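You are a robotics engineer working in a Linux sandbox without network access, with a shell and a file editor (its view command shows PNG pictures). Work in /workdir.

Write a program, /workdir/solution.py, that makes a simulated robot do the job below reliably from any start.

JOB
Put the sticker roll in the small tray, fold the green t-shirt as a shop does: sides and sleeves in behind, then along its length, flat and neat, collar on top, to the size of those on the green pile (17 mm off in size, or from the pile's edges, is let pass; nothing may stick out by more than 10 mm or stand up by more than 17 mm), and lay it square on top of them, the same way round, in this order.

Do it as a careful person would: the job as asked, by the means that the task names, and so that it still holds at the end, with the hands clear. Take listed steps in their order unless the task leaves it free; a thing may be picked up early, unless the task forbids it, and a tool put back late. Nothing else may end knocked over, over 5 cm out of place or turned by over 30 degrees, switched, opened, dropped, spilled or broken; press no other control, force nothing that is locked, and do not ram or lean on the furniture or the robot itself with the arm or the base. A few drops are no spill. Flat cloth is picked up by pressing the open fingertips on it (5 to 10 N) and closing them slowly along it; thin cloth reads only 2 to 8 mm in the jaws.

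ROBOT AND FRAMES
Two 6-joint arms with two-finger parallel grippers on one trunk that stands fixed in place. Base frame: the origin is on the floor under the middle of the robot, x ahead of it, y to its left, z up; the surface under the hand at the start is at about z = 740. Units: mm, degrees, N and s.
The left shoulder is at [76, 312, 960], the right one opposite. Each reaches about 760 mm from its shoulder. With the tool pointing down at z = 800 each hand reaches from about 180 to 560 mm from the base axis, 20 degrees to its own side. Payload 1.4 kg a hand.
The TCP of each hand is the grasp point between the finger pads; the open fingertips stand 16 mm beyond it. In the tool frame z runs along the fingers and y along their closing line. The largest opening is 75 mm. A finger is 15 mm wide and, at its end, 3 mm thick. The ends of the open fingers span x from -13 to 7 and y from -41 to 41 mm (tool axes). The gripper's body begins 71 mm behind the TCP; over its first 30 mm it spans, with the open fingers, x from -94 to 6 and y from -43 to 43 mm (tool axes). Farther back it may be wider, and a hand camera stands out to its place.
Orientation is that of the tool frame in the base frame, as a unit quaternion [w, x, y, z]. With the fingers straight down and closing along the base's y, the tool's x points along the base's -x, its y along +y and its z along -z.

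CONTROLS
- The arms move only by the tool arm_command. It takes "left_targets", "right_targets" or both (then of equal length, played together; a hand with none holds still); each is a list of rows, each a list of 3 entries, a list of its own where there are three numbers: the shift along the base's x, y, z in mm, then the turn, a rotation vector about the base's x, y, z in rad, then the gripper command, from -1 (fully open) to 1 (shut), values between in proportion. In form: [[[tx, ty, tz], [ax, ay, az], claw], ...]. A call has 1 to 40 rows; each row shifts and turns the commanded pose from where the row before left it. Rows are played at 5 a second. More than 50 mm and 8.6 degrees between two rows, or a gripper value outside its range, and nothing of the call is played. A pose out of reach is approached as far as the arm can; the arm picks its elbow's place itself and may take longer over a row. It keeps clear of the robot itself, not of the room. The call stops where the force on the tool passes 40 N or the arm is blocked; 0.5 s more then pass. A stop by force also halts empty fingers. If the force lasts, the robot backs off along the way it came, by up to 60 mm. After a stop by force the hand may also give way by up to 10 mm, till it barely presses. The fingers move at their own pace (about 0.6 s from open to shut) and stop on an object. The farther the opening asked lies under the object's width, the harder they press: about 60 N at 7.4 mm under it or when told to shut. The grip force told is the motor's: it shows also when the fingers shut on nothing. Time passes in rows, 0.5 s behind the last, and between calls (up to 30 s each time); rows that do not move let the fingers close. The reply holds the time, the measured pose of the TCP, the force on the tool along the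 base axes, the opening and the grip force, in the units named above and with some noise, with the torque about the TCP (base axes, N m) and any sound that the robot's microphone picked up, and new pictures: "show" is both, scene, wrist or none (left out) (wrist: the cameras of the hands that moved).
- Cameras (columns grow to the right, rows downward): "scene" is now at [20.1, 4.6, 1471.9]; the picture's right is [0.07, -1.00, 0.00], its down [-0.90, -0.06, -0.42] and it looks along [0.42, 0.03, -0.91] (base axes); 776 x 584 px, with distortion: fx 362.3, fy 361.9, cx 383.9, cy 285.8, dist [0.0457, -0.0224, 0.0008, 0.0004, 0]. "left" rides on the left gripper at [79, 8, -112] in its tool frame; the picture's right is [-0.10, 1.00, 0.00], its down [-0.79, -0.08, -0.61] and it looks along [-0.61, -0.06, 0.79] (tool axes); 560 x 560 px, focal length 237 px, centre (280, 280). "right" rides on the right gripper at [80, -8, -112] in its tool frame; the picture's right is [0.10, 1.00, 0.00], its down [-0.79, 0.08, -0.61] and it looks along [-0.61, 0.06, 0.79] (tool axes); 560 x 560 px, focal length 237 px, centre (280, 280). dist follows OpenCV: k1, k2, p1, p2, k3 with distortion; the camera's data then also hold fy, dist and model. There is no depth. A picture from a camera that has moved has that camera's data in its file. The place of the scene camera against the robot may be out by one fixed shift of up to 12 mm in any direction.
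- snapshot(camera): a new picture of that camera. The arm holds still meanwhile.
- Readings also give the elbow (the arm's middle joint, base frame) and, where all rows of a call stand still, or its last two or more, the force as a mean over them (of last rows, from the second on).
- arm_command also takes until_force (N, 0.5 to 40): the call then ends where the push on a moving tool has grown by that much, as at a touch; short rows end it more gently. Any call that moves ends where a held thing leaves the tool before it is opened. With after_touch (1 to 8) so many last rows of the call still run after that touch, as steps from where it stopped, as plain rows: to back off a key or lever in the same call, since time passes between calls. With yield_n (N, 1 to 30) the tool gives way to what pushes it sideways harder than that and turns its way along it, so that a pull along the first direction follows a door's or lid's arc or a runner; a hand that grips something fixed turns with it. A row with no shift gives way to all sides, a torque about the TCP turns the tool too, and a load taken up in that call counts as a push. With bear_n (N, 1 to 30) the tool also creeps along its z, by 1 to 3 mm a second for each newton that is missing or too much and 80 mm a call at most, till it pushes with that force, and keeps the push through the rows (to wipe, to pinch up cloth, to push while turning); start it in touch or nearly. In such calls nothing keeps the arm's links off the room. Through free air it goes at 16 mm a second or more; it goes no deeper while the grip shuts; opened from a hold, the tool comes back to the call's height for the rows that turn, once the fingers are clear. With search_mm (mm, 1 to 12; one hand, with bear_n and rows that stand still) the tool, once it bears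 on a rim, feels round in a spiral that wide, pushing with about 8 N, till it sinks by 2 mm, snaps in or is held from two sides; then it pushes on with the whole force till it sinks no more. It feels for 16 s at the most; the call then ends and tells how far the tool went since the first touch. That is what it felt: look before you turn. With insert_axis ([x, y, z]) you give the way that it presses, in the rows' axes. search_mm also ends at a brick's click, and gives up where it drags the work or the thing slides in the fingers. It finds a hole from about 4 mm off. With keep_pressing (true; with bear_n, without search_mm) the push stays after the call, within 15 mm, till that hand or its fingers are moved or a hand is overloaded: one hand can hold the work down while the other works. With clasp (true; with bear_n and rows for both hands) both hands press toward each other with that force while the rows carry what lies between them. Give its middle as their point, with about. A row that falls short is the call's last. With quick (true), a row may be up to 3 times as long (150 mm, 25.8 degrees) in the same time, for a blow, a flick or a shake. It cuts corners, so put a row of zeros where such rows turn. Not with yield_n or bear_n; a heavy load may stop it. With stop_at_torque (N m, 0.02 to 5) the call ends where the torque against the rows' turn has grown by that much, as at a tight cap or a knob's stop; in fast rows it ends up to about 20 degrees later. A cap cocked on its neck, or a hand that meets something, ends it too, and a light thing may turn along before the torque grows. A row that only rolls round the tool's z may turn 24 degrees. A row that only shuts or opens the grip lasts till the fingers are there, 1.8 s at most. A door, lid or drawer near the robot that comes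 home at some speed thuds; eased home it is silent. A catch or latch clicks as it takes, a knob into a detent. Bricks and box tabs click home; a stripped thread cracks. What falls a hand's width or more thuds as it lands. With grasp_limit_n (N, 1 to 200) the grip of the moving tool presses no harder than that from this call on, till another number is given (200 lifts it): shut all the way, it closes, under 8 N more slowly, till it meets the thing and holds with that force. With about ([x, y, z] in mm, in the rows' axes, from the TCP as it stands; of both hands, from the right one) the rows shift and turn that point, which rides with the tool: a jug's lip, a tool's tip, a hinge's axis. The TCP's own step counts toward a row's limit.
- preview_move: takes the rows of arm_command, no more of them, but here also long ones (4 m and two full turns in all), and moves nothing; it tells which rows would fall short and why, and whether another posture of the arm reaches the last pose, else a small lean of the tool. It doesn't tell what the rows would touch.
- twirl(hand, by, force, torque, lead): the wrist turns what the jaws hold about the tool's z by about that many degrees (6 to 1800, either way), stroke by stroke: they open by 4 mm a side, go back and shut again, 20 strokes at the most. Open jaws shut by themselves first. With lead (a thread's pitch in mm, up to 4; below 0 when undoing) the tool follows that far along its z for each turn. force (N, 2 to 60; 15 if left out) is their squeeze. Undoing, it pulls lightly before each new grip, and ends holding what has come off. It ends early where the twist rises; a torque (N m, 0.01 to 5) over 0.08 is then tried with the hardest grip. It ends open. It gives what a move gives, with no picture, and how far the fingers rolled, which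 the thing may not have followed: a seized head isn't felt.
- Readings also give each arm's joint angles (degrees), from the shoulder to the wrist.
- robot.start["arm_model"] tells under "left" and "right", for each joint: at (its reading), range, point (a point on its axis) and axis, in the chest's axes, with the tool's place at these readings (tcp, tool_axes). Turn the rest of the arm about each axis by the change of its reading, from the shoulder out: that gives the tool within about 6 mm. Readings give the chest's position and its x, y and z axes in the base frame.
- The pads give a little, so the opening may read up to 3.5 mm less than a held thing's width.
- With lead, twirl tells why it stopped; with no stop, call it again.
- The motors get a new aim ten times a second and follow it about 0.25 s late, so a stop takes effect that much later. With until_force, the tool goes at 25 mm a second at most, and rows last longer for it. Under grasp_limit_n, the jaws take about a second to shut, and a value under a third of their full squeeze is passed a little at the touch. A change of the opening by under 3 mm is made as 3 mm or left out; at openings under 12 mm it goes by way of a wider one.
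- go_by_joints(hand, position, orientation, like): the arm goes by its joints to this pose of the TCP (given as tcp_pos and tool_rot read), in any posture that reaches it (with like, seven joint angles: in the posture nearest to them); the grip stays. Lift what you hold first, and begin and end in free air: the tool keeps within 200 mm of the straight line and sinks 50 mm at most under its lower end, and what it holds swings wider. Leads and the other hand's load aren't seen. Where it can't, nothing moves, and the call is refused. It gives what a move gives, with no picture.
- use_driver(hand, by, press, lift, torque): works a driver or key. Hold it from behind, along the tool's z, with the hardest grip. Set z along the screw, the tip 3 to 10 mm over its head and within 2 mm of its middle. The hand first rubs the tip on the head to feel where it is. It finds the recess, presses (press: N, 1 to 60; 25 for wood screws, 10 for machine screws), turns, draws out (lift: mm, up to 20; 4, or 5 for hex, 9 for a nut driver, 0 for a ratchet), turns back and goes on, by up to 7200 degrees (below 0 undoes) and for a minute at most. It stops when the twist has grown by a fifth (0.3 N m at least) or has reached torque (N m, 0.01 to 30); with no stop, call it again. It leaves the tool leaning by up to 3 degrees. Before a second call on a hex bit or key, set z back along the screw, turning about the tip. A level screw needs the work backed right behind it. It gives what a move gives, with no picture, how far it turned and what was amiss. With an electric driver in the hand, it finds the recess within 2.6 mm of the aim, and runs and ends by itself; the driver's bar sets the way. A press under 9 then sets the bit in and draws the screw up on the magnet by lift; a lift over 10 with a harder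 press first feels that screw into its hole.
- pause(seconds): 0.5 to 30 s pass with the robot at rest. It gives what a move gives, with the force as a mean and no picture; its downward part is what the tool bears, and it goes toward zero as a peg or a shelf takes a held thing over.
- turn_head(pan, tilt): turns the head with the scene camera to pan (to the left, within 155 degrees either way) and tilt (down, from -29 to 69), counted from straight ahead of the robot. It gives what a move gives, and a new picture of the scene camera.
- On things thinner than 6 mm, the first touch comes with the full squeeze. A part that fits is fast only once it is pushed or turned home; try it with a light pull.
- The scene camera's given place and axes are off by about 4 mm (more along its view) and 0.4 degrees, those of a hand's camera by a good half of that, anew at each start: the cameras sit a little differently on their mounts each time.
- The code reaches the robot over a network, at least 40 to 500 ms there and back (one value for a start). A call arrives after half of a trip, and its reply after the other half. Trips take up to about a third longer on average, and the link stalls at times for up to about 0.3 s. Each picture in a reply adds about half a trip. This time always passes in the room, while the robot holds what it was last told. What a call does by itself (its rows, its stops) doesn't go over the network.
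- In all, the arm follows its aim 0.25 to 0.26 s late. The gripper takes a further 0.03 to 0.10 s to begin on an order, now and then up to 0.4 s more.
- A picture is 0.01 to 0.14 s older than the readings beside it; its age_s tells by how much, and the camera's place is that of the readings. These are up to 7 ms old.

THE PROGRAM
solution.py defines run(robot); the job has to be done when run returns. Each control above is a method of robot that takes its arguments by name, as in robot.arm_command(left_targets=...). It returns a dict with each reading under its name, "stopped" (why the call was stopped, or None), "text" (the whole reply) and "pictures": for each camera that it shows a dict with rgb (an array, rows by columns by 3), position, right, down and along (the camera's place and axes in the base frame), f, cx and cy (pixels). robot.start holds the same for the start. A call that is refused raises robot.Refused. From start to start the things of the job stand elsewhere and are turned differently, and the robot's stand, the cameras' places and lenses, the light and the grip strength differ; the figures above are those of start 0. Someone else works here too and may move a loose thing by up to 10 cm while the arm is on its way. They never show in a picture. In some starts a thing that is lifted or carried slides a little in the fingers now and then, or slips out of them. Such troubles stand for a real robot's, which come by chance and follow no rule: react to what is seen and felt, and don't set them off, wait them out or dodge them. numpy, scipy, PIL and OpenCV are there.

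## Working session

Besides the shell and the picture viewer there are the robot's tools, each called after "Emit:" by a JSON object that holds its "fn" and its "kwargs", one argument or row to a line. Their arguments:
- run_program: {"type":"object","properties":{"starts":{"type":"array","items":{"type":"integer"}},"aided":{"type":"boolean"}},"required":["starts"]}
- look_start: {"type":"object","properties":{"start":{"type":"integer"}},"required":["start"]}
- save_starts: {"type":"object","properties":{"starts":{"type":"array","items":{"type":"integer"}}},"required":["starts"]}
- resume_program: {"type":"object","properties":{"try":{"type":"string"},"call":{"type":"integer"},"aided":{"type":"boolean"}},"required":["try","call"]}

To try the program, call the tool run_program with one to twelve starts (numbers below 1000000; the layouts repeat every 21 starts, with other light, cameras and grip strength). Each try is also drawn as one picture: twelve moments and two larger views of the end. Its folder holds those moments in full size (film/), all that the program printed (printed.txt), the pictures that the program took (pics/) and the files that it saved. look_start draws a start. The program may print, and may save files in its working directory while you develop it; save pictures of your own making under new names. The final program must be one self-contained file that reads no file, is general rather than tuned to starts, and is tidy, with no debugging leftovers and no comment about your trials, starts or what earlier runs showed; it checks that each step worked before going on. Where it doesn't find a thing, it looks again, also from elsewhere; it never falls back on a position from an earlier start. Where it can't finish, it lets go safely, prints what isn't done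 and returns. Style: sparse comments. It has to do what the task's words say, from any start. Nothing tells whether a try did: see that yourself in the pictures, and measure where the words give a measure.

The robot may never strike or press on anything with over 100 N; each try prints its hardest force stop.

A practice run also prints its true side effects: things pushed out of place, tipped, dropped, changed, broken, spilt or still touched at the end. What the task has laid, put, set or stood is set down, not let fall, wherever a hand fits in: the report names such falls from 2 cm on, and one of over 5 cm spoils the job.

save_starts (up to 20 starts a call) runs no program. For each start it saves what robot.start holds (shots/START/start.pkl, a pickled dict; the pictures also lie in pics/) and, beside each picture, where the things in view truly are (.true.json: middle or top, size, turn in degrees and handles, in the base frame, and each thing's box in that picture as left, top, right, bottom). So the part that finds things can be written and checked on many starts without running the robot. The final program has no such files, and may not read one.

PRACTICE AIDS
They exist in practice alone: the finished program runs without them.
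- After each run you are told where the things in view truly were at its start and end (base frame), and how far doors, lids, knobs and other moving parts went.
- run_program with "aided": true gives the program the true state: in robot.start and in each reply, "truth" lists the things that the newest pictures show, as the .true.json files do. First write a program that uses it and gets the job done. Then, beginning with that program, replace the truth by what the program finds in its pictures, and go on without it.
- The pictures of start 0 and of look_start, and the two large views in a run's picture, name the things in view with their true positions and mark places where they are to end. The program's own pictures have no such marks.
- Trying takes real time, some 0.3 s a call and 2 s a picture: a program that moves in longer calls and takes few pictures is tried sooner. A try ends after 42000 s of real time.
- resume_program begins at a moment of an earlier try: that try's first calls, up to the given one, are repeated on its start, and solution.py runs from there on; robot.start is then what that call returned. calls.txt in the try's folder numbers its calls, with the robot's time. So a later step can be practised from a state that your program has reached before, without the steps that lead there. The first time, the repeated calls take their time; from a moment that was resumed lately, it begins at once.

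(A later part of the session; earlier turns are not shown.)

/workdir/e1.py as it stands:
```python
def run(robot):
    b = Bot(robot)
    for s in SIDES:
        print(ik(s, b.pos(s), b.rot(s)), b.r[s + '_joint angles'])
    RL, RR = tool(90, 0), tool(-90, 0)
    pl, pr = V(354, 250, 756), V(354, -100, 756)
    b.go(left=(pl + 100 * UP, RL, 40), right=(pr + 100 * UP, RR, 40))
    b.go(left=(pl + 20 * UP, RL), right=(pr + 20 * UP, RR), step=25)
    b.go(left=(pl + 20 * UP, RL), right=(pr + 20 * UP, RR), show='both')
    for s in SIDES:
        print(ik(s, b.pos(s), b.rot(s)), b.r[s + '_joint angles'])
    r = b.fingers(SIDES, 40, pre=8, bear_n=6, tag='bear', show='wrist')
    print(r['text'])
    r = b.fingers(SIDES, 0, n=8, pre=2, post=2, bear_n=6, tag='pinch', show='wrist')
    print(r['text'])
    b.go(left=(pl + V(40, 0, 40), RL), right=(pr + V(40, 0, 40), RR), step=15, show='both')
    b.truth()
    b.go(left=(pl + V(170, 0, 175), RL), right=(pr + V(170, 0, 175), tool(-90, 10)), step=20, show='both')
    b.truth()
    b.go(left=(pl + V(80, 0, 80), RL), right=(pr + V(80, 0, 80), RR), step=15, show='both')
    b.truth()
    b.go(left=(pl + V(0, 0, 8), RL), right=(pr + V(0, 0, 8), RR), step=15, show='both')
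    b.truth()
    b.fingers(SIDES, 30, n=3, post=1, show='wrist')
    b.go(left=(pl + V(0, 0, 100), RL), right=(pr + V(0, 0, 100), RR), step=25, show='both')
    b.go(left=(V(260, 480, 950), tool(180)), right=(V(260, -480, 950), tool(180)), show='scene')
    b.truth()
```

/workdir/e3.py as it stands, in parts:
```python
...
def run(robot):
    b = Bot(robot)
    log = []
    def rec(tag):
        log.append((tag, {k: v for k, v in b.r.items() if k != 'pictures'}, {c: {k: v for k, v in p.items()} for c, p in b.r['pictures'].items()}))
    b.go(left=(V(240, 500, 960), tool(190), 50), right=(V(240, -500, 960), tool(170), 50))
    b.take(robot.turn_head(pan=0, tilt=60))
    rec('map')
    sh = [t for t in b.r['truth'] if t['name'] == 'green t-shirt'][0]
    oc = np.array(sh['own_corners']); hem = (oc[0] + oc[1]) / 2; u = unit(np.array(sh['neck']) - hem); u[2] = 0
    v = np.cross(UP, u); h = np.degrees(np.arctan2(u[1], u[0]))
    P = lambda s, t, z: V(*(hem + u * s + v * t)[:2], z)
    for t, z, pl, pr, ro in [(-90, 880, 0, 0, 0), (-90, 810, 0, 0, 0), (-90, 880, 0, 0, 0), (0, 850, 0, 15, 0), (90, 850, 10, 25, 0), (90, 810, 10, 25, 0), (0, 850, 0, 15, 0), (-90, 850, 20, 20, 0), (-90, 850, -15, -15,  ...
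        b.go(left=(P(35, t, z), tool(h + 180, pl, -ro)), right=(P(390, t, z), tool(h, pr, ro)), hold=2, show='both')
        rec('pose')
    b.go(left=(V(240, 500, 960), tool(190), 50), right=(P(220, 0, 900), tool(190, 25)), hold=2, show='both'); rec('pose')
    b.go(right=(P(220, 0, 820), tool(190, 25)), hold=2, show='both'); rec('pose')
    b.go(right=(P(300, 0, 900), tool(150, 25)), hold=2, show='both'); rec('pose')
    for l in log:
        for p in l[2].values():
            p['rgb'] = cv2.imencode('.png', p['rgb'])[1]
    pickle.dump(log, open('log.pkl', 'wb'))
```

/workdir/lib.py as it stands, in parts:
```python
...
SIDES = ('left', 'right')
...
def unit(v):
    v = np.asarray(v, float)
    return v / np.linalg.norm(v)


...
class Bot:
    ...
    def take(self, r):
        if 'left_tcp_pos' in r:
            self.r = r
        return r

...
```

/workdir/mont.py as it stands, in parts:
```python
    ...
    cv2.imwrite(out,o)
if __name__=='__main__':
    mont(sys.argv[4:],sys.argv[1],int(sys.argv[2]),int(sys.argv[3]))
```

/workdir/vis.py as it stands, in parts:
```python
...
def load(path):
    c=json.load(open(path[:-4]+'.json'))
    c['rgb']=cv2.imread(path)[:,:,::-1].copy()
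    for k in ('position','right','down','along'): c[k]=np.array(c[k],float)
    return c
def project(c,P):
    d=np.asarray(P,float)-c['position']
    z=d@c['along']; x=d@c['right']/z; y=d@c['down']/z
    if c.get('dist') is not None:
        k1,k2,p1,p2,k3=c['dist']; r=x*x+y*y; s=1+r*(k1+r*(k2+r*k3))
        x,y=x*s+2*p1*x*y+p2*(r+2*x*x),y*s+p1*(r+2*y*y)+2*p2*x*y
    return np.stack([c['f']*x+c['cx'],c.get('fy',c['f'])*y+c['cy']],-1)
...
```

Emit:
{"fn": "run_program", "kwargs": {
  "starts": [0,5,14,7],
  "aided": true
}}

```text
start 0: the program ran to its end; ended at 44 s after 16 calls; force stops 0; side effects: none; picture: runs/006_start0/film.png
truly, at the start (base frame, mm): sticker roll middle [529.0, 326.0, 754.0], turned 89.0 degrees; green t-shirt middle [449.0, 51.0, 742.0], its own corners (two of the hem, then the upper outer ends) [[615.0, 283.0, 742.0], [282.0, 283.0, 742.0], [196.0, -63.0, 743.0], [701.0, -63.0, 743.0]], the middle of its top edge [448.0, -151.0, 742.0], 100% lying open; folded green t-shirt middle [395.0, -293.0, 771.0], turned -88.0 degrees; folded green t-shirt middle [396.0, -287.0, 750.0], turned -91.0 degrees; small tray middle [611.0, -279.0, 751.0], turned 167.0 degrees
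truly, at the end (base frame, mm): sticker roll middle [529.0, 326.0, 754.0], turned 89.0 degrees; prize dish top [611.0, -279.0, 744.0], turned 167.0 degrees; green t-shirt middle [449.0, 51.0, 742.0], its own corners (two of the hem, then the upper outer ends) [[615.0, 283.0, 742.0], [282.0, 283.0, 742.0], [196.0, -63.0, 743.0], [701.0, -63.0, 743.0]], the middle of its top edge [448.0, -151.0, 742.0], 100% lying open; folded green t-shirt middle [395.0, -293.0, 771.0], turned -88.0 degrees; folded green t-shirt middle [396.0, -287.0, 750.0], turned -91.0 degrees; small tray middle [611.0, -279.0, 751.0], turned 167.0 degrees
go         t3 w2 L [240.1, 500.3, 964.0] F[0.5, 0.1, 0.8] w50.2 R [237.3, -498.3, 959.6] F[0.0, 1.1, -0.6] w50.2 
go         t8 w8 L [354.6, 249.9, 876.3] F[-2.37, 0.94, -0.14] w50.2 R [360.1, -108.1, 881.8] F[-2.87, -2.21, -0.81] w50.2 
go         t11 w11 L [365.3, 245.7, 814.4] F[0.48, -0.13, 0.64] w50.2 R [360.8, -104.1, 813.5] F[-0.03, 0.07, 1.04] w50.2 
go         t13 w14 L [353.6, 249.4, 870.6] F[0.21, 0.89, -1.04] w50.2 R [353.7, -110.5, 867.7] F[-0.59, -0.59, -1.22] w50.2 
go         t15 w16 L [449.7, 245.5, 857.2] F[-3.31, 0.36, -0.19] w50.2 R [447.3, -107.2, 860.3] F[-3.3, -1.79, -0.13] w50.2 
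go         t18 w20 L [540.1, 247.7, 852.0] F[-5.21, 0.14, -0.44] w50.2 R [542.4, -105.4, 851.6] F[-5.89, -1.33, -0.57] w50.2 
go         t20 w22 L [540.3, 247.7, 813.7] F[1.59, -0.48, 1.16] w50.2 R [540.0, -105.8, 815.2] F[-0.21, -0.34, 1.08] w50.2 
go         t22 w25 L [446.5, 250.7, 837.5] F[3.71, -0.21, -0.09] w50.2 R [444.0, -110.6, 833.7] F[3.92, 1.6, -0.02] w50.2 
go         t25 w28 L [358.1, 246.8, 853.1] F[2.05, -0.59, 0.12] w50.2 R [360.9, -108.1, 851.9] F[3.07, 1.21, -0.33] w50.2 
go         t28 w31 L [357.7, 249.0, 851.1] F[-2.52, 1.7, -0.27] w50.2 R [356.3, -105.1, 855.4] F[-2.49, -2.46, -0.18] w50.2 
go         t30 w34 L [449.6, 246.4, 898.0] F[2.27, -1.14, 0.2] w50.2 R [447.2, -105.6, 893.9] F[2.31, 1.75, -0.05] w50.2 
go         t33 w37 L [357.7, 249.9, 882.3] F[-1.37, 1.16, -0.26] w50.2 R [359.5, -111.2, 886.5] F[-2.32, -2.1, -0.14] w50.2 
go         t38 w41 L [240.7, 499.4, 960.1] F[-1.64, -1.75, -0.94] w50.2 R [447.6, 65.0, 903.7] F[-4.26, -4.91, -1.26] w50.2 
go         t40 w44 L [240.7, 499.4, 960.1] F[-1.64, -1.57, -0.91] w50.2 R [449.7, 64.1, 824.9] F[0.72, 0.48, 1.02] w50.2 
go         t43 w47 L [240.7, 499.4, 960.1] F[-1.3, -1.55, -1.01] w50.2 R [442.5, -17.1, 879.0] F[0.24, 0.1, -1.79] w50.2

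start 5: the program ran to its end; ended at 47 s after 16 calls; force stops 0; side effects: none; picture: runs/006_start5/film.png
truly, at the start (base frame, mm): sticker roll middle [315.0, 269.0, 754.0], turned -128.0 degrees; prize dish top [649.0, -321.0, 744.0], turned -179.0 degrees; green t-shirt middle [435.0, 8.0, 742.0], its own corners (two of the hem, then the upper outer ends) [[566.0, 261.0, 742.0], [237.0, 214.0, 742.0], [201.0, -141.0, 743.0], [701.0, -70.0, 743.0]], the middle of its top edge [463.0, -193.0, 742.0], 100% lying open; folded green t-shirt middle [443.0, -347.0, 771.0], turned -85.0 degrees; folded green t-shirt middle [441.0, -345.0, 750.0], turned -88.0 degrees; small tray middle [649.0, -321.0, 751.0], turned -179.0 degrees
truly, at the end (base frame, mm): sticker roll middle [315.0, 269.0, 754.0], turned -128.0 degrees; prize dish top [649.0, -321.0, 744.0], turned -179.0 degrees; green t-shirt middle [435.0, 8.0, 742.0], its own corners (two of the hem, then the upper outer ends) [[566.0, 261.0, 742.0], [237.0, 214.0, 742.0], [201.0, -141.0, 743.0], [701.0, -70.0, 743.0]], the middle of its top edge [463.0, -193.0, 742.0], 100% lying open; folded green t-shirt middle [443.0, -347.0, 771.0], turned -85.0 degrees; folded green t-shirt middle [441.0, -345.0, 750.0], turned -88.0 degrees; small tray middle [649.0, -321.0, 751.0], turned -179.0 degrees
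go         t3 w2 L [240.5, 498.5, 960.7] F[-1.3, -1.4, -1.4] w49.2 R [237.0, -497.9, 961.0] F[-0.5, 0.1, -1.8] w49.2 
go         t10 w10 L [312.9, 193.8, 878.7] F[-1.86, 1.38, -0.38] w49.2 R [365.6, -165.3, 880.0] F[-2.75, -1.22, -0.38] w49.2 
go         t12 w14 L [323.8, 188.0, 813.9] F[0.37, 0.36, 1.03] w49.2 R [374.1, -158.9, 813.3] F[0.44, -0.15, 1.18] w49.2 
go         t14 w17 L [312.8, 194.2, 871.8] F[0.02, 0.42, -1.34] w49.2 R [364.7, -164.5, 871.6] F[-1.07, -0.63, -1.06] w49.2 
go         t17 w20 L [404.5, 200.4, 858.1] F[-2.78, 1.05, 0.03] w49.2 R [456.2, -146.7, 856.9] F[-3.52, -1.32, -0.8] w49.2 
go         t20 w23 L [497.2, 216.9, 850.1] F[-4.23, 0.93, -0.74] w49.2 R [551.3, -131.8, 850.8] F[-2.44, -0.5, -0.54] w49.2 
go         t22 w26 L [498.2, 215.0, 814.5] F[0.07, 0.04, 1.12] w49.2 R [538.4, -138.2, 799.2] F[5.52, 1.49, -0.34] w49.2 
go         t24 w29 L [406.8, 201.5, 837.9] F[2.92, -0.88, -0.37] w49.2 R [460.5, -149.8, 851.6] F[3.2, 0.75, 0.1] w49.2 
go         t27 w32 L [317.2, 190.0, 853.0] F[1.7, -0.76, 0.15] w49.2 R [369.2, -164.2, 853.9] F[2.97, 0.83, -0.17] w49.2 
go         t30 w35 L [315.8, 189.9, 852.0] F[-1.01, 1.52, -0.7] w49.2 R [366.0, -159.8, 852.1] F[-2.56, -2.65, -0.13] w49.2 
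go         t33 w39 L [406.7, 202.7, 896.1] F[1.53, -1.49, -0.05] w49.2 R [456.9, -147.2, 896.8] F[2.1, 1.92, 0.0] w49.2 
go         t36 w42 L [319.6, 193.2, 883.1] F[-0.92, 0.86, -0.59] w49.2 R [368.1, -164.9, 883.5] F[-0.96, -1.5, -0.42] w49.2 
go         t41 w46 L [238.6, 496.7, 960.7] F[-1.59, -1.13, -0.98] w49.2 R [431.0, 23.3, 904.0] F[-2.44, -3.61, -0.77] w49.2 
go         t43 w49 L [238.9, 497.2, 960.4] F[-1.3, -1.25, -1.04] w49.2 R [434.5, 22.9, 824.1] F[0.39, 0.13, 0.97] w49.2 
go         t46 w52 L [238.9, 497.2, 960.4] F[-1.29, -1.26, -0.9] w49.2 R [438.9, -59.6, 880.2] F[0.65, 0.52, -1.27] w49.2

start 14: the program ran to its end; ended at 38 s after 16 calls; force stops 0; side effects: none; picture: runs/006_start14/film.png
truly, at the start (base frame, mm): sticker roll middle [501.0, 201.0, 754.0], turned -74.0 degrees; green t-shirt middle [487.0, -137.0, 742.0], its own corners (two of the hem, then the upper outer ends) [[661.0, 90.0, 742.0], [328.0, 100.0, 742.0], [232.0, -244.0, 743.0], [736.0, -259.0, 743.0]], the middle of its top edge [481.0, -339.0, 742.0], 100% lying open; folded green t-shirt middle [446.0, -491.0, 771.0], turned -96.0 degrees; folded green t-shirt middle [445.0, -489.0, 750.0], turned -99.0 degrees
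truly, at the end (base frame, mm): sticker roll middle [501.0, 201.0, 754.0], turned -74.0 degrees; prize dish top [650.0, -519.0, 744.0], turned 174.0 degrees; green t-shirt middle [487.0, -137.0, 742.0], its own corners (two of the hem, then the upper outer ends) [[661.0, 90.0, 742.0], [328.0, 100.0, 742.0], [232.0, -244.0, 743.0], [736.0, -259.0, 743.0]], the middle of its top edge [481.0, -339.0, 742.0], 100% lying open; folded green t-shirt middle [446.0, -491.0, 771.0], turned -96.0 degrees; folded green t-shirt middle [445.0, -489.0, 750.0], turned -99.0 degrees; small tray middle [650.0, -519.0, 751.0], turned 174.0 degrees
go         t2 w1 L [240.4, 496.9, 960.6] F[-2.4, -2.3, -1.0] w49.9 R [238.0, -498.9, 960.4] F[-2.5, 2.4, -2.3] w50.1 
go         t8 w7 L [402.4, 66.9, 879.6] F[-3.41, 2.43, -0.76] w49.9 R [392.0, -293.9, 881.6] F[-3.07, -0.3, -0.11] w50.1 
go         t10 w10 L [406.4, 58.7, 814.9] F[-0.26, 0.44, 0.83] w49.9 R [400.2, -290.5, 812.0] F[0.21, -0.19, 0.71] w50.1 
go         t12 w13 L [400.1, 66.6, 865.2] F[0.22, -0.11, -1.14] w49.9 R [384.6, -293.3, 870.0] F[-1.3, -0.43, -1.16] w50.1 
go         t14 w16 L [492.3, 56.0, 857.7] F[-1.27, 0.62, 0.29] w49.9 R [486.3, -293.4, 859.1] F[-3.38, 0.4, -0.31] w50.1 
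go         t15 w18 L [501.6, 58.0, 861.7] F[0.9, -1.3, 0.7] w49.9 R [514.7, -294.7, 857.1] F[-3.3, 0.4, -0.2] w50.1 
   SHORT: ['left hand out of reach, approached as far as the arm can: row 1 (row 1: joint 4 at its end (1 is at the shoulder); short by 21.0 mm and 2.0 degrees)']
go         t17 w21 L [504.9, 58.4, 859.4] F[-2.6, 1.4, 0.7] w49.9 R [533.8, -296.9, 841.1] F[-7.3, 1.0, -1.1] w50.1 
   SHORT: ['left hand out of reach, approached as far as the arm can: row 1 (row 1: joint 4 at its end (1 is at the shoulder); short by 29.0 mm and 2.0 degrees)']
go         t19 w23 L [493.0, 63.7, 838.0] F[1.6, -0.77, -0.71] w49.9 R [484.2, -295.4, 841.5] F[3.86, -0.74, -0.43] w50.1 
go         t21 w26 L [407.0, 62.4, 852.4] F[3.07, -1.31, 0.09] w49.9 R [392.4, -291.6, 850.5] F[2.61, 0.01, 0.01] w50.1 
go         t24 w29 L [401.6, 62.2, 858.2] F[-2.94, 3.06, -0.04] w49.9 R [389.4, -292.0, 854.6] F[-2.77, -1.13, 0.02] w50.1 
go         t26 w32 L [492.0, 59.1, 892.8] F[2.84, -2.4, 0.06] w49.9 R [483.6, -294.9, 896.7] F[2.54, 0.21, -0.23] w50.1 
go         t29 w34 L [406.0, 65.2, 886.9] F[-2.38, 2.13, -0.55] w49.9 R [391.3, -292.3, 883.8] F[-1.93, -0.65, -0.35] w50.1 
go         t33 w38 L [235.3, 498.4, 957.1] F[-1.57, -1.61, -1.33] w49.9 R [485.8, -126.1, 901.3] F[-4.09, -2.31, -0.6] w50.1 
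go         t36 w40 L [235.4, 498.3, 957.1] F[-1.19, -1.51, -1.19] w49.9 R [494.9, -121.0, 825.7] F[0.18, -0.48, 1.73] w50.1 
go         t38 w43 L [235.4, 498.3, 957.1] F[-1.35, -1.13, -0.69] w49.9 R [478.2, -204.6, 885.3] F[-1.47, -0.48, -1.81] w50.1

start 7: the program ran to its end; ended at 38 s after 16 calls; force stops 0; side effects: none; picture: runs/006_start7/film.png
truly, at the start (base frame, mm): sticker roll middle [441.0, 458.0, 754.0], turned 69.0 degrees; prize dish top [636.0, -193.0, 744.0], turned -175.0 degrees; green t-shirt middle [416.0, 119.0, 742.0], its own corners (two of the hem, then the upper outer ends) [[547.0, 372.0, 742.0], [217.0, 324.0, 742.0], [183.0, -31.0, 743.0], [682.0, 42.0, 743.0]], the middle of its top edge [445.0, -82.0, 742.0], 100% lying open; folded green t-shirt middle [423.0, -240.0, 771.0], turned -70.0 degrees; folded green t-shirt middle [421.0, -232.0, 750.0], turned -72.0 degrees; small tray middle [636.0, -193.0, 751.0], turned -175.0 degrees
truly, at the end (base frame, mm): sticker roll middle [441.0, 458.0, 754.0], turned 69.0 degrees; green t-shirt middle [416.0, 119.0, 742.0], its own corners (two of the hem, then the upper outer ends) [[547.0, 372.0, 742.0], [217.0, 324.0, 742.0], [183.0, -31.0, 743.0], [682.0, 42.0, 743.0]], the middle of its top edge [445.0, -82.0, 742.0], 100% lying open; folded green t-shirt middle [423.0, -240.0, 771.0], turned -70.0 degrees; folded green t-shirt middle [421.0, -232.0, 750.0], turned -72.0 degrees; small tray middle [636.0, -193.0, 751.0], turned -175.0 degrees
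go         t4 w3 L [235.4, 499.6, 960.1] F[-1.9, -1.3, -1.4] w49.0 R [237.9, -497.0, 960.2] F[-1.2, 1.1, -0.3] w49.0 
go         t9 w9 L [303.0, 303.2, 885.1] F[-0.62, 0.11, 0.89] w49.0 R [350.3, -56.2, 881.5] F[-2.9, -2.94, -0.39] w49.0 
go         t11 w11 L [300.8, 299.2, 809.4] F[-0.68, 0.74, 0.84] w49.0 R [351.4, -49.2, 817.7] F[0.81, 0.15, 0.89] w49.0 
go         t13 w14 L [291.3, 300.4, 871.6] F[-0.19, 0.52, -0.94] w49.0 R [347.3, -54.0, 865.3] F[-0.04, -0.67, -1.15] w49.0 
go         t15 w17 L [386.6, 310.8, 854.1] F[-2.04, -0.37, 0.08] w49.0 R [437.5, -36.7, 861.7] F[-4.29, -2.7, -0.64] w49.0 
go         t16 w19 L [480.3, 326.5, 854.8] F[-4.7, -0.9, -1.1] w49.0 R [525.7, -23.2, 846.5] F[-2.4, -0.7, 0.7] w49.0 
   SHORT: ["right hand out of reach, approached as far as the arm can: row 3 (row 3: the arm can't take that pose from this posture; short by 5.0 mm and 0.0 degrees)"]
go         t18 w22 L [478.7, 327.6, 815.0] F[0.34, -0.47, 1.15] w49.0 R [525.0, -26.2, 803.5] F[2.74, 1.46, -0.02] w49.0 
go         t20 w24 L [384.5, 313.2, 838.7] F[2.5, -0.03, -0.51] w49.0 R [439.3, -37.8, 851.6] F[3.75, 2.54, 0.28] w49.0 
go         t22 w27 L [298.6, 300.8, 853.4] F[1.16, -0.17, 0.25] w49.0 R [353.2, -53.2, 849.5] F[2.92, 1.64, 0.32] w49.0 
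go         t24 w29 L [297.0, 300.7, 848.6] F[-1.11, 1.06, -0.17] w49.0 R [347.2, -49.2, 855.8] F[-1.87, -2.69, 0.04] w49.0 
go         t27 w32 L [387.3, 312.8, 898.8] F[1.67, -0.75, 0.24] w49.0 R [436.6, -36.9, 894.7] F[1.7, 1.96, 0.08] w49.0 
go         t29 w35 L [296.8, 300.8, 879.5] F[-2.39, 0.95, -0.97] w49.0 R [352.6, -54.1, 885.9] F[-2.29, -2.93, -0.72] w49.0 
go         t33 w39 L [240.6, 498.1, 961.5] F[-1.3, -1.6, -1.1] w49.0 R [410.9, 126.9, 902.8] F[0.3, 0.8, 0.0] w49.0 
   SHORT: ["right hand out of reach, approached as far as the arm can: row 13 (row 13: the arm can't take that pose from this posture; short by 6.0 mm and 2.0 degrees)"]
go         t35 w41 L [240.6, 498.1, 961.4] F[-1.28, -1.8, -0.91] w49.0 R [413.6, 136.4, 824.1] F[0.19, 0.17, 0.62] w49.0 
go         t38 w44 L [240.6, 498.1, 961.4] F[-1.33, -1.31, -1.1] w49.0 R [423.3, 47.5, 877.0] F[1.46, 1.6, -0.69] w49.0
```

```bash
cd /workdir; ls -d runs/*; for d in runs/00[6-9]*; do ls -la $d | head -20; tail -n 1 $d/printed.txt | cut -c1-100; done
```

```text
runs/002_start1
runs/003_start0
runs/004_start0
runs/005_start0
runs/006_start0
runs/006_start14
runs/006_start5
runs/006_start7
total 22280
drwxr-xr-x  4 agent agent     4096 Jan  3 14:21 .
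drwxr-xr-x 10 agent agent     4096 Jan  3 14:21 ..
-rw-r--r--  1 agent agent      338 Jan  1  1970 calls.txt
drwxr-xr-x  2 agent agent     4096 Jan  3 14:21 film
-rw-r--r--  1 agent agent  1424898 Jan  1  1970 film.png
-rw-r--r--  1 agent agent 21355490 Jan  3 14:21 log.pkl
drwxr-xr-x  2 agent agent     4096 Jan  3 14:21 pics
-rw-r--r--  1 agent agent     1848 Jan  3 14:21 printed.txt
-rw-r--r--  1 agent agent     6893 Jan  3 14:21 solution.py
go         t43 w47 L [240.7, 499.4, 960.1] F[-1.3, -1.55, -1.01] w50.2 R [442.5, -17.1, 879.0] F[0.2
total 22724
drwxr-xr-x  4 agent agent     4096 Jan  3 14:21 .
drwxr-xr-x 10 agent agent     4096 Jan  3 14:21 ..
-rw-r--r--  1 agent agent      337 Jan  1  1970 calls.txt
drwxr-xr-x  2 agent agent     4096 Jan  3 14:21 film
-rw-r--r--  1 agent agent  1391355 Jan  1  1970 film.png
-rw-r--r--  1 agent agent 21842442 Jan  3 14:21 log.pkl
drwxr-xr-x  2 agent agent     4096 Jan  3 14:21 pics
-rw-r--r--  1 agent agent     2160 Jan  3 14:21 printed.txt
-rw-r--r--  1 agent agent     6893 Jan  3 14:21 solution.py
go         t38 w43 L [235.4, 498.3, 957.1] F[-1.35, -1.13, -0.69] w49.9 R [478.2, -204.6, 885.3] F[-
total 22484
drwxr-xr-x  4 agent agent     4096 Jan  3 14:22 .
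drwxr-xr-x 10 agent agent     4096 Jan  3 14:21 ..
-rw-r--r--  1 agent agent      338 Jan  1  1970 calls.txt
drwxr-xr-x  2 agent agent     4096 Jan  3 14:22 film
-rw-r--r--  1 agent agent  1438559 Jan  1  1970 film.png
-rw-r--r--  1 agent agent 21545186 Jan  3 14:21 log.pkl
drwxr-xr-x  2 agent agent     4096 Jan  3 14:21 pics
-rw-r--r--  1 agent agent     1845 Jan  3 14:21 printed.txt
-rw-r--r--  1 agent agent     6893 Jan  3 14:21 solution.py
go         t46 w52 L [238.9, 497.2, 960.4] F[-1.29, -1.26, -0.9] w49.2 R [438.9, -59.6, 880.2] F[0.6
total 21776
drwxr-xr-x  4 agent agent     4096 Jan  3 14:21 .
drwxr-xr-x 10 agent agent     4096 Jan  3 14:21 ..
-rw-r--r--  1 agent agent      338 Jan  1  1970 calls.txt
drwxr-xr-x  2 agent agent     4096 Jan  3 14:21 film
-rw-r--r--  1 agent agent  1430132 Jan  1  1970 film.png
-rw-r--r--  1 agent agent 20829339 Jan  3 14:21 log.pkl
drwxr-xr-x  2 agent agent     4096 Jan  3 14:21 pics
-rw-r--r--  1 agent agent     2159 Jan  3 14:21 printed.txt
-rw-r--r--  1 agent agent     6893 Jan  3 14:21 solution.py
go         t38 w44 L [240.6, 498.1, 961.4] F[-1.33, -1.31, -1.1] w49.0 R [423.3, 47.5, 877.0] F[1.46
```

```bash
cd /workdir; cat > cal.py <<'E'
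import pickle,sys,cv2,numpy as np
from vis import project
from scipy.spatial.transform import Rotation as Rot
from scipy.optimize import least_squares
from scipy import ndimage as ndi
from lib import *
def green(rgb):
    f=cv2.GaussianBlur(rgb.astype(np.float32),(0,0),0.7)
    return (f[...,1]-f[...,0])/(f[...,1]+f[...,0]+20)
def rays(c,uv):
    x=(uv[...,0]-c['cx'])/c['f'];y=(uv[...,1]-c['cy'])/c['f']
    return x[...,None]*c['right']+y[...,None]*c['down']+c['along']
X0,Y0=100,-700
def build(c,seed):
    X,Y=np.meshgrid(np.arange(X0,900.),np.arange(Y0,700.),indexing='ij')
    uv=project(c,np.stack([X,Y,np.full_like(X,743)],-1)).astype(np.float32)
    f=c['rgb'].astype(np.float32)
    g=cv2.remap(f[...,1]-f[...,0],uv[...,0],uv[...,1],cv2.INTER_CUBIC)
    m=g>0
    lab,n=ndi.label(ndi.binary_opening(m,iterations=4)); s=lab==lab[int(seed[0]-X0),int(seed[1]-Y0)]
    s=ndi.binary_fill_holes(ndi.binary_dilation(s,iterations=4))
    gi=np.median(g[s]);go=np.median(g[ndi.binary_dilation(s,iterations=10)&~s])
    m=ndi.binary_fill_holes((g>(gi+go)/2)&s)
    b=cv2.remap(f[...,0]-f[...,2],uv[...,0],uv[...,1],cv2.INTER_CUBIC)
    yl=(b>45)&ndi.binary_erosion(m,iterations=20)
    lab,n=ndi.label(yl);k=np.argmax(np.bincount(lab.ravel())[1:])+1
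    sun=np.array(ndi.center_of_mass(lab==k))+[X0,Y0]
    sd=ndi.distance_transform_edt(~m)-ndi.distance_transform_edt(m)
    sd=ndi.gaussian_filter(sd-0.5*np.sign(sd),1.5)
    return m,sd,sun
def edges(c):
    f=cv2.GaussianBlur(c['rgb'].astype(np.float32),(0,0),0.7)
    g=green(c['rgb'])
    G=(g>0.06)&(f[...,1]>f[...,2]*1.05); T=g<-0.09
    d=f[...,1]-f[...,0]
    m=(d>-12).astype(np.uint8)
    cs,_=cv2.findContours(m,cv2.RETR_LIST,cv2.CHAIN_APPROX_NONE)
    p=np.concatenate([k[:,0] for k in cs])
    ok=ndi.binary_dilation(ndi.binary_opening(G,iterations=2),iterations=3)&ndi.binary_dilation(ndi.binary_opening(T,iterations=2),iterations=3)
    p=p[ok[p[:,1],p[:,0]]]
    return p.astype(float)
def reg(c,sd,tcp,off=np.zeros(3)):
    uv=edges(c); r0=rays(c,uv)
    def hit(x):
        R=Rot.from_rotvec(x[3:]/300).as_matrix()
        o=tcp+x[:3]+R@(c['position']-tcp); r=r0@R.T
        k=(743-o[2])/np.minimum(r[:,2],-1e-3)
        return o+r*k[:,None],k*np.linalg.norm(r,axis=1)
    def res(x,sel):
        P,k=hit(x)
        d=ndi.map_coordinates(sd,[P[sel,0]-X0,P[sel,1]-Y0],order=1,mode='nearest')
        return np.r_[d/np.maximum(1,(k[sel]/200)**2),x/20]
    x=np.zeros(6)
    for sc in (10,4,1.5):
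        P,k=hit(x)
        d=ndi.map_coordinates(sd,[P[:,0]-X0,P[:,1]-Y0],order=1,mode='nearest')
        sel=(np.abs(d)<sc*3*np.maximum(1,k/200))&(k<500)
        o=least_squares(res,x,args=(sel,),loss='soft_l1',f_scale=sc/2);x=o.x
    return x,np.sqrt(np.mean(o.fun**2)),sel.sum()
if __name__=='__main__':
  allr={}
  for run in sys.argv[1:]:
    log=pickle.load(open(run+'/log.pkl','rb'))
    for l in log:
        for p in l[2].values(): p['rgb']=cv2.imdecode(p['rgb'],1)
    sh=[t for t in log[0][1]['truth'] if t['name']=='green t-shirt'][0]
    m,sd,sun=build(log[0][2]['scene'],np.array(sh['centre'])+[0,80,0])
    oc=np.array(sh['own_corners']);hem=(oc[0]+oc[1])/2;u=unit((np.array(sh['neck'])-hem)[:2]);v=np.array([-u[1],u[0]])
    pts=np.argwhere(m)+[X0,Y0]-hem[:2]; s=pts@u;t=pts@v
    body=(s>20)&(s<200)
    print(run,'map: s range %.1f %.1f t range %.1f %.1f sun %.1f %.1f'%(np.percentile(s,0.1),s.max(),np.percentile(t[body],0.2),np.percentile(t[body],99.8),(sun-hem[:2])@u,(sun-hem[:2])@v), 'centroid err',(np.argwhere(m).mean(0)+[X0,Y0]-sh['centre'][:2]).round(1))
    out=[]
    for side in SIDES:
        for l in log[1:]:
            if side not in l[2]: continue
            tcp=np.array(l[1][side+'_tcp_pos'])
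            if tcp[2]>940: continue
            x,e,n=reg(l[2][side],sd,tcp)
            print('  ',side[0],tcp.round(0),np.round(l[1][side+'_joint angles'])[[0,1,3,4,5,6]].astype(int),'dp',x[:3].round(1),'dr',np.degrees(x[3:]/300).round(1),'rms %.2f n %d'%(e,n))
            out.append((side,l[1],x,e,n))
    allr[run]=out
  pickle.dump(allr,open('cal.pkl','wb'))
E
python3 cal.py runs/006_start0 runs/006_start5 runs/006_start7 runs/006_start14 > cal.txt; head -54 cal.txt; grep map cal.txt
```

```text
runs/006_start0 map: s range -7.1 442.1 t range -165.3 165.7 sun 324.3 4.4 centroid err [ 1.  13.2]
   l [355. 250. 876.] [ 18  14 113  54  90 -71] dp [10.4 10.3  3.9] dr [-2.4  0.7  0.2] rms 0.19 n 660
   l [365. 246. 814.] [ 18  21 120  38  90 -72] dp [11.3  9.9  4.4] dr [-2.4  1.   0. ] rms 0.33 n 686
   l [354. 249. 871.] [ 18  14 115  52  90 -72] dp [ 2.7  7.2 -2.2] dr [-1.7 -1.4  0.6] rms 0.22 n 671
   l [450. 246. 857.] [ 14  32  92  55  90 -76] dp [ 5.2  7.9 -2.4] dr [-2.1 -0.7  0.2] rms 0.29 n 795
   l [540. 248. 852.] [  8  53  55  70  81 -82] dp [-8.2 11.6  6.6] dr [-1.7 -4.3  1.1] rms 0.33 n 679
   l [540. 248. 814.] [  8  55  61  62  80 -82] dp [-5.3 11.1  5.4] dr [-1.5 -3.8  1.1] rms 0.42 n 659
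   l [446. 251. 838.] [ 13  35  92  55  89 -77] dp [ 4.7  9.3 -3.2] dr [-2.  -0.8  0.5] rms 0.36 n 817
   l [358. 247. 853.] [  8  12 120  45  71 -81] dp [6.9 6.9 2.4] dr [-1.3 -0.9 -0. ] rms 0.27 n 687
   l [358. 249. 851.] [ 24  21 114  50 103 -66] dp [9.1 9.5 1.5] dr [-2.5  0.6  0.4] rms 0.19 n 690
   l [450. 246. 898.] [ 13   7 123  20  88 -79] dp [0.6 7.2 3.5] dr [-1.1 -1.7 -0.1] rms 0.30 n 732
   l [358. 250. 882.] [ 17  12 114  53  90 -73] dp [9.5 9.9 2.9] dr [-2.3  0.4  0.2] rms 0.19 n 687
   r [ 360. -108.  882.] [ 38  26  94  58  89 -52] dp [ 8.1  2.6 -0.3] dr [-2.9 -1.4  1.5] rms 0.24 n 664
   r [ 361. -104.  814.] [ 38  33 100  46  90 -52] dp [7.5 2.8 0.1] dr [-3.3 -1.7  1.5] rms 0.37 n 644
   r [ 354. -110.  868.] [ 38  28  95  58  90 -52] dp [ 8.4  2.7 -0.6] dr [-2.9 -1.5  1.7] rms 0.27 n 641
   r [ 447. -107.  860.] [ 27  36  83  53  78 -62] dp [ 4.6  6.  -2.2] dr [-3.6 -0.9  1.2] rms 0.37 n 834
   r [ 542. -105.  852.] [ 19  58  48  65  66 -70] dp [ 2.3  9.3 -4.5] dr [-3.5 -0.4  1. ] rms 0.49 n 776
   r [ 540. -106.  815.] [ 19  59  54  59  66 -70] dp [ 2.2  9.4 -4.9] dr [-3.1 -0.3  1. ] rms 0.61 n 775
   r [ 444. -111.  834.] [ 26  40  84  52  76 -63] dp [ 4.9  5.2 -2.8] dr [-3.8 -0.7  1.3] rms 0.46 n 806
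   r [ 361. -108.  852.] [ 31  20 110  39  74 -57] dp [ 6.   2.5 -3.2] dr [-3.5 -1.4  1. ] rms 0.33 n 640
   r [ 356. -105.  855.] [ 43  37  87  64 100 -46] dp [9.7 3.8 1.3] dr [-2.7 -1.8  2. ] rms 0.25 n 643
   r [ 447. -106.  894.] [ 35  19 109  23  99 -59] dp [ 4.4  7.  -1. ] dr [-3.4 -0.9  0.3] rms 0.30 n 638
   r [ 360. -111.  886.] [ 38  25  95  58  90 -52] dp [ 7.9  2.4 -0. ] dr [-3.1 -1.5  1.5] rms 0.24 n 662
   r [448.  65. 904.] [ 45  51  49  58 103  32] dp [ 5.3  2.3 -3.6] dr [-3.2 -1.1  0.5] rms 0.20 n 584
   r [450.  64. 825.] [ 45  54  62  43 104  33] dp [ 9.6 -4.  -3.5] dr [-2.6 -0.9  1.1] rms 0.26 n 407
   r [442. -17. 879.] [ 40  46  62  64 113  67] dp [4.4 8.6 0.5] dr [-3.7 -0.1  0.7] rms 0.25 n 573
runs/006_start5 map: s range 2.7 456.8 t range -160.8 172.5 sun 337.4 10.4 centroid err [6.8 1.9]
   l [313. 194. 879.] [ 30  12 116  54  90 -52] dp [ 4.  -5.8  0.7] dr [-3.3 -1.2 -0.9] rms 0.19 n 656
   l [324. 188. 814.] [ 30  19 122  37  90 -52] dp [ 6.5 -4.9  2.8] dr [-3.3 -0.7 -1.1] rms 0.26 n 657
   l [313. 194. 872.] [ 30  12 117  52  90 -52] dp [ 4.  -6.1  0.5] dr [-3.2 -1.3 -1. ] rms 0.19 n 652
   l [404. 200. 858.] [ 22  28  98  53  90 -60] dp [ 5.7 -4.6  1.3] dr [-3.4 -1.4 -1.4] rms 0.28 n 801
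   l [497. 217. 850.] [ 13  42  75  59  81 -69] dp [-4.5 -0.8 11.4] dr [-2.8 -5.1 -0.7] rms 0.28 n 687
   l [498. 215. 814.] [ 13  46  78  53  81 -69] dp [-2.7  0.  10.7] dr [-2.8 -4.9 -0.6] rms 0.37 n 687
   l [407. 202. 838.] [ 21  31  98  52  89 -61] dp [ 6.7 -3.3  0.4] dr [-3.5 -1.3 -1.2] rms 0.36 n 849
   l [317. 190. 853.] [ 21   5 129  37  74 -60] dp [ 7.6 -4.6  6.8] dr [-2.7 -1.8 -1.7] rms 0.22 n 677
   l [316. 190. 852.] [ 36  23 112  55 100 -46] dp [ 7.2 -5.   1. ] dr [-4.1  0.4 -0.6] rms 0.19 n 637
   l [407. 203. 896.] [ 26   3 128  19  99 -61] dp [ 1.8 -5.   6.1] dr [-1.8 -1.9 -2.1] rms 0.22 n 732
   l [320. 193. 883.] [ 30  10 116  53  90 -52] dp [ 7.1 -4.   3.1] dr [-3.6 -0.7 -1.2] rms 0.18 n 696
   r [ 366. -165.  880.] [ 30  21 103  57  90 -67] dp [15.8 -9.3  2.4] dr [-3.6 -1.4  0.7] rms 0.25 n 652
   r [ 374. -159.  813.] [ 31  28 109  42  90 -67] dp [16.  -9.   1.4] dr [-3.7 -1.6  0.6] rms 0.42 n 670
   r [ 365. -164.  872.] [ 31  22 103  56  90 -68] dp [16.2 -8.9  1.7] dr [-3.6 -1.6  0.8] rms 0.28 n 648
   r [ 456. -147.  857.] [ 21  36  85  55  76 -76] dp [12.9 -4.8 -0.8] dr [-4.2 -0.8  0.6] rms 0.40 n 855
   r [ 551. -132.  851.] [ 16  63  37  75  65 -82] dp [12.  -1.7 -3.4] dr [-3.9 -0.2  0.5] rms 0.54 n 724
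   r [ 538. -138.  799.] [ 15  63  50  66  65 -82] dp [10.9 -2.  -6. ] dr [-3.6  0.   0.6] rms 0.74 n 704
   r [ 460. -150.  852.] [ 20  38  83  56  74 -78] dp [13.2 -6.2 -1.6] dr [-4.2 -0.6  0.5] rms 0.44 n 859
   r [ 369. -164.  854.] [ 22  18 112  45  72 -76] dp [14.1 -9.5 -2.3] dr [-4.1 -0.8  0.5] rms 0.37 n 680
   r [ 366. -160.  852.] [ 37  29 101  56 102 -61] dp [18.1 -7.5  3.9] dr [-3.3 -2.3  1. ] rms 0.27 n 653
   r [ 457. -147.  897.] [ 27  14 114  21  91 -73] dp [12.6 -4.2  1.7] dr [-3.5 -0.8 -0.8] rms 0.31 n 629
   r [ 368. -165.  884.] [ 31  19 104  55  90 -68] dp [16.2 -9.4  2.6] dr [-3.8 -1.5  0.6] rms 0.25 n 660
   r [431.  23. 904.] [ 43  38  71  48 102  30] dp [13.7 -7.3 -1. ] dr [-3.3 -1.9 -0.6] rms 0.19 n 618
   r [434.  23. 824.] [ 43  44  80  34 103  30] dp [15.3 -7.5 -1.6] dr [-3.3 -1.7 -0.7] rms 0.35 n 469
   r [439. -60. 880.] [ 36  38  76  57 112  63] dp [-90.7  90.8  49.3] dr [-8.8 -4.7 -6.8] rms 0.82 n 409
runs/006_start7 map: s range 2.3 1111.9 t range -307.6 172.4 sun 333.8 7.3 centroid err [ 1.000e-01 -3.294e+02]
   l [303. 303. 885.] [  9   0 127  53  89 -72] dp [8.9 6.2 9.7] dr [-1.1  1.5  2.2] rms 0.20 n 654
runs/006_start0 map: s range -7.1 442.1 t range -165.3 165.7 sun 324.3 4.4 centroid err [ 1.  13.2]
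runs/006_start5 map: s range 2.7 456.8 t range -160.8 172.5 sun 337.4 10.4 centroid err [6.8 1.9]
runs/006_start7 map: s range 2.3 1111.9 t range -307.6 172.4 sun 333.8 7.3 centroid err [ 1.000e-01 -3.294e+02]
runs/006_start14 map: s range -0.3 451.9 t range -168.2 165.6 sun 333.4 2.5 centroid err [0.7 4.9]
```

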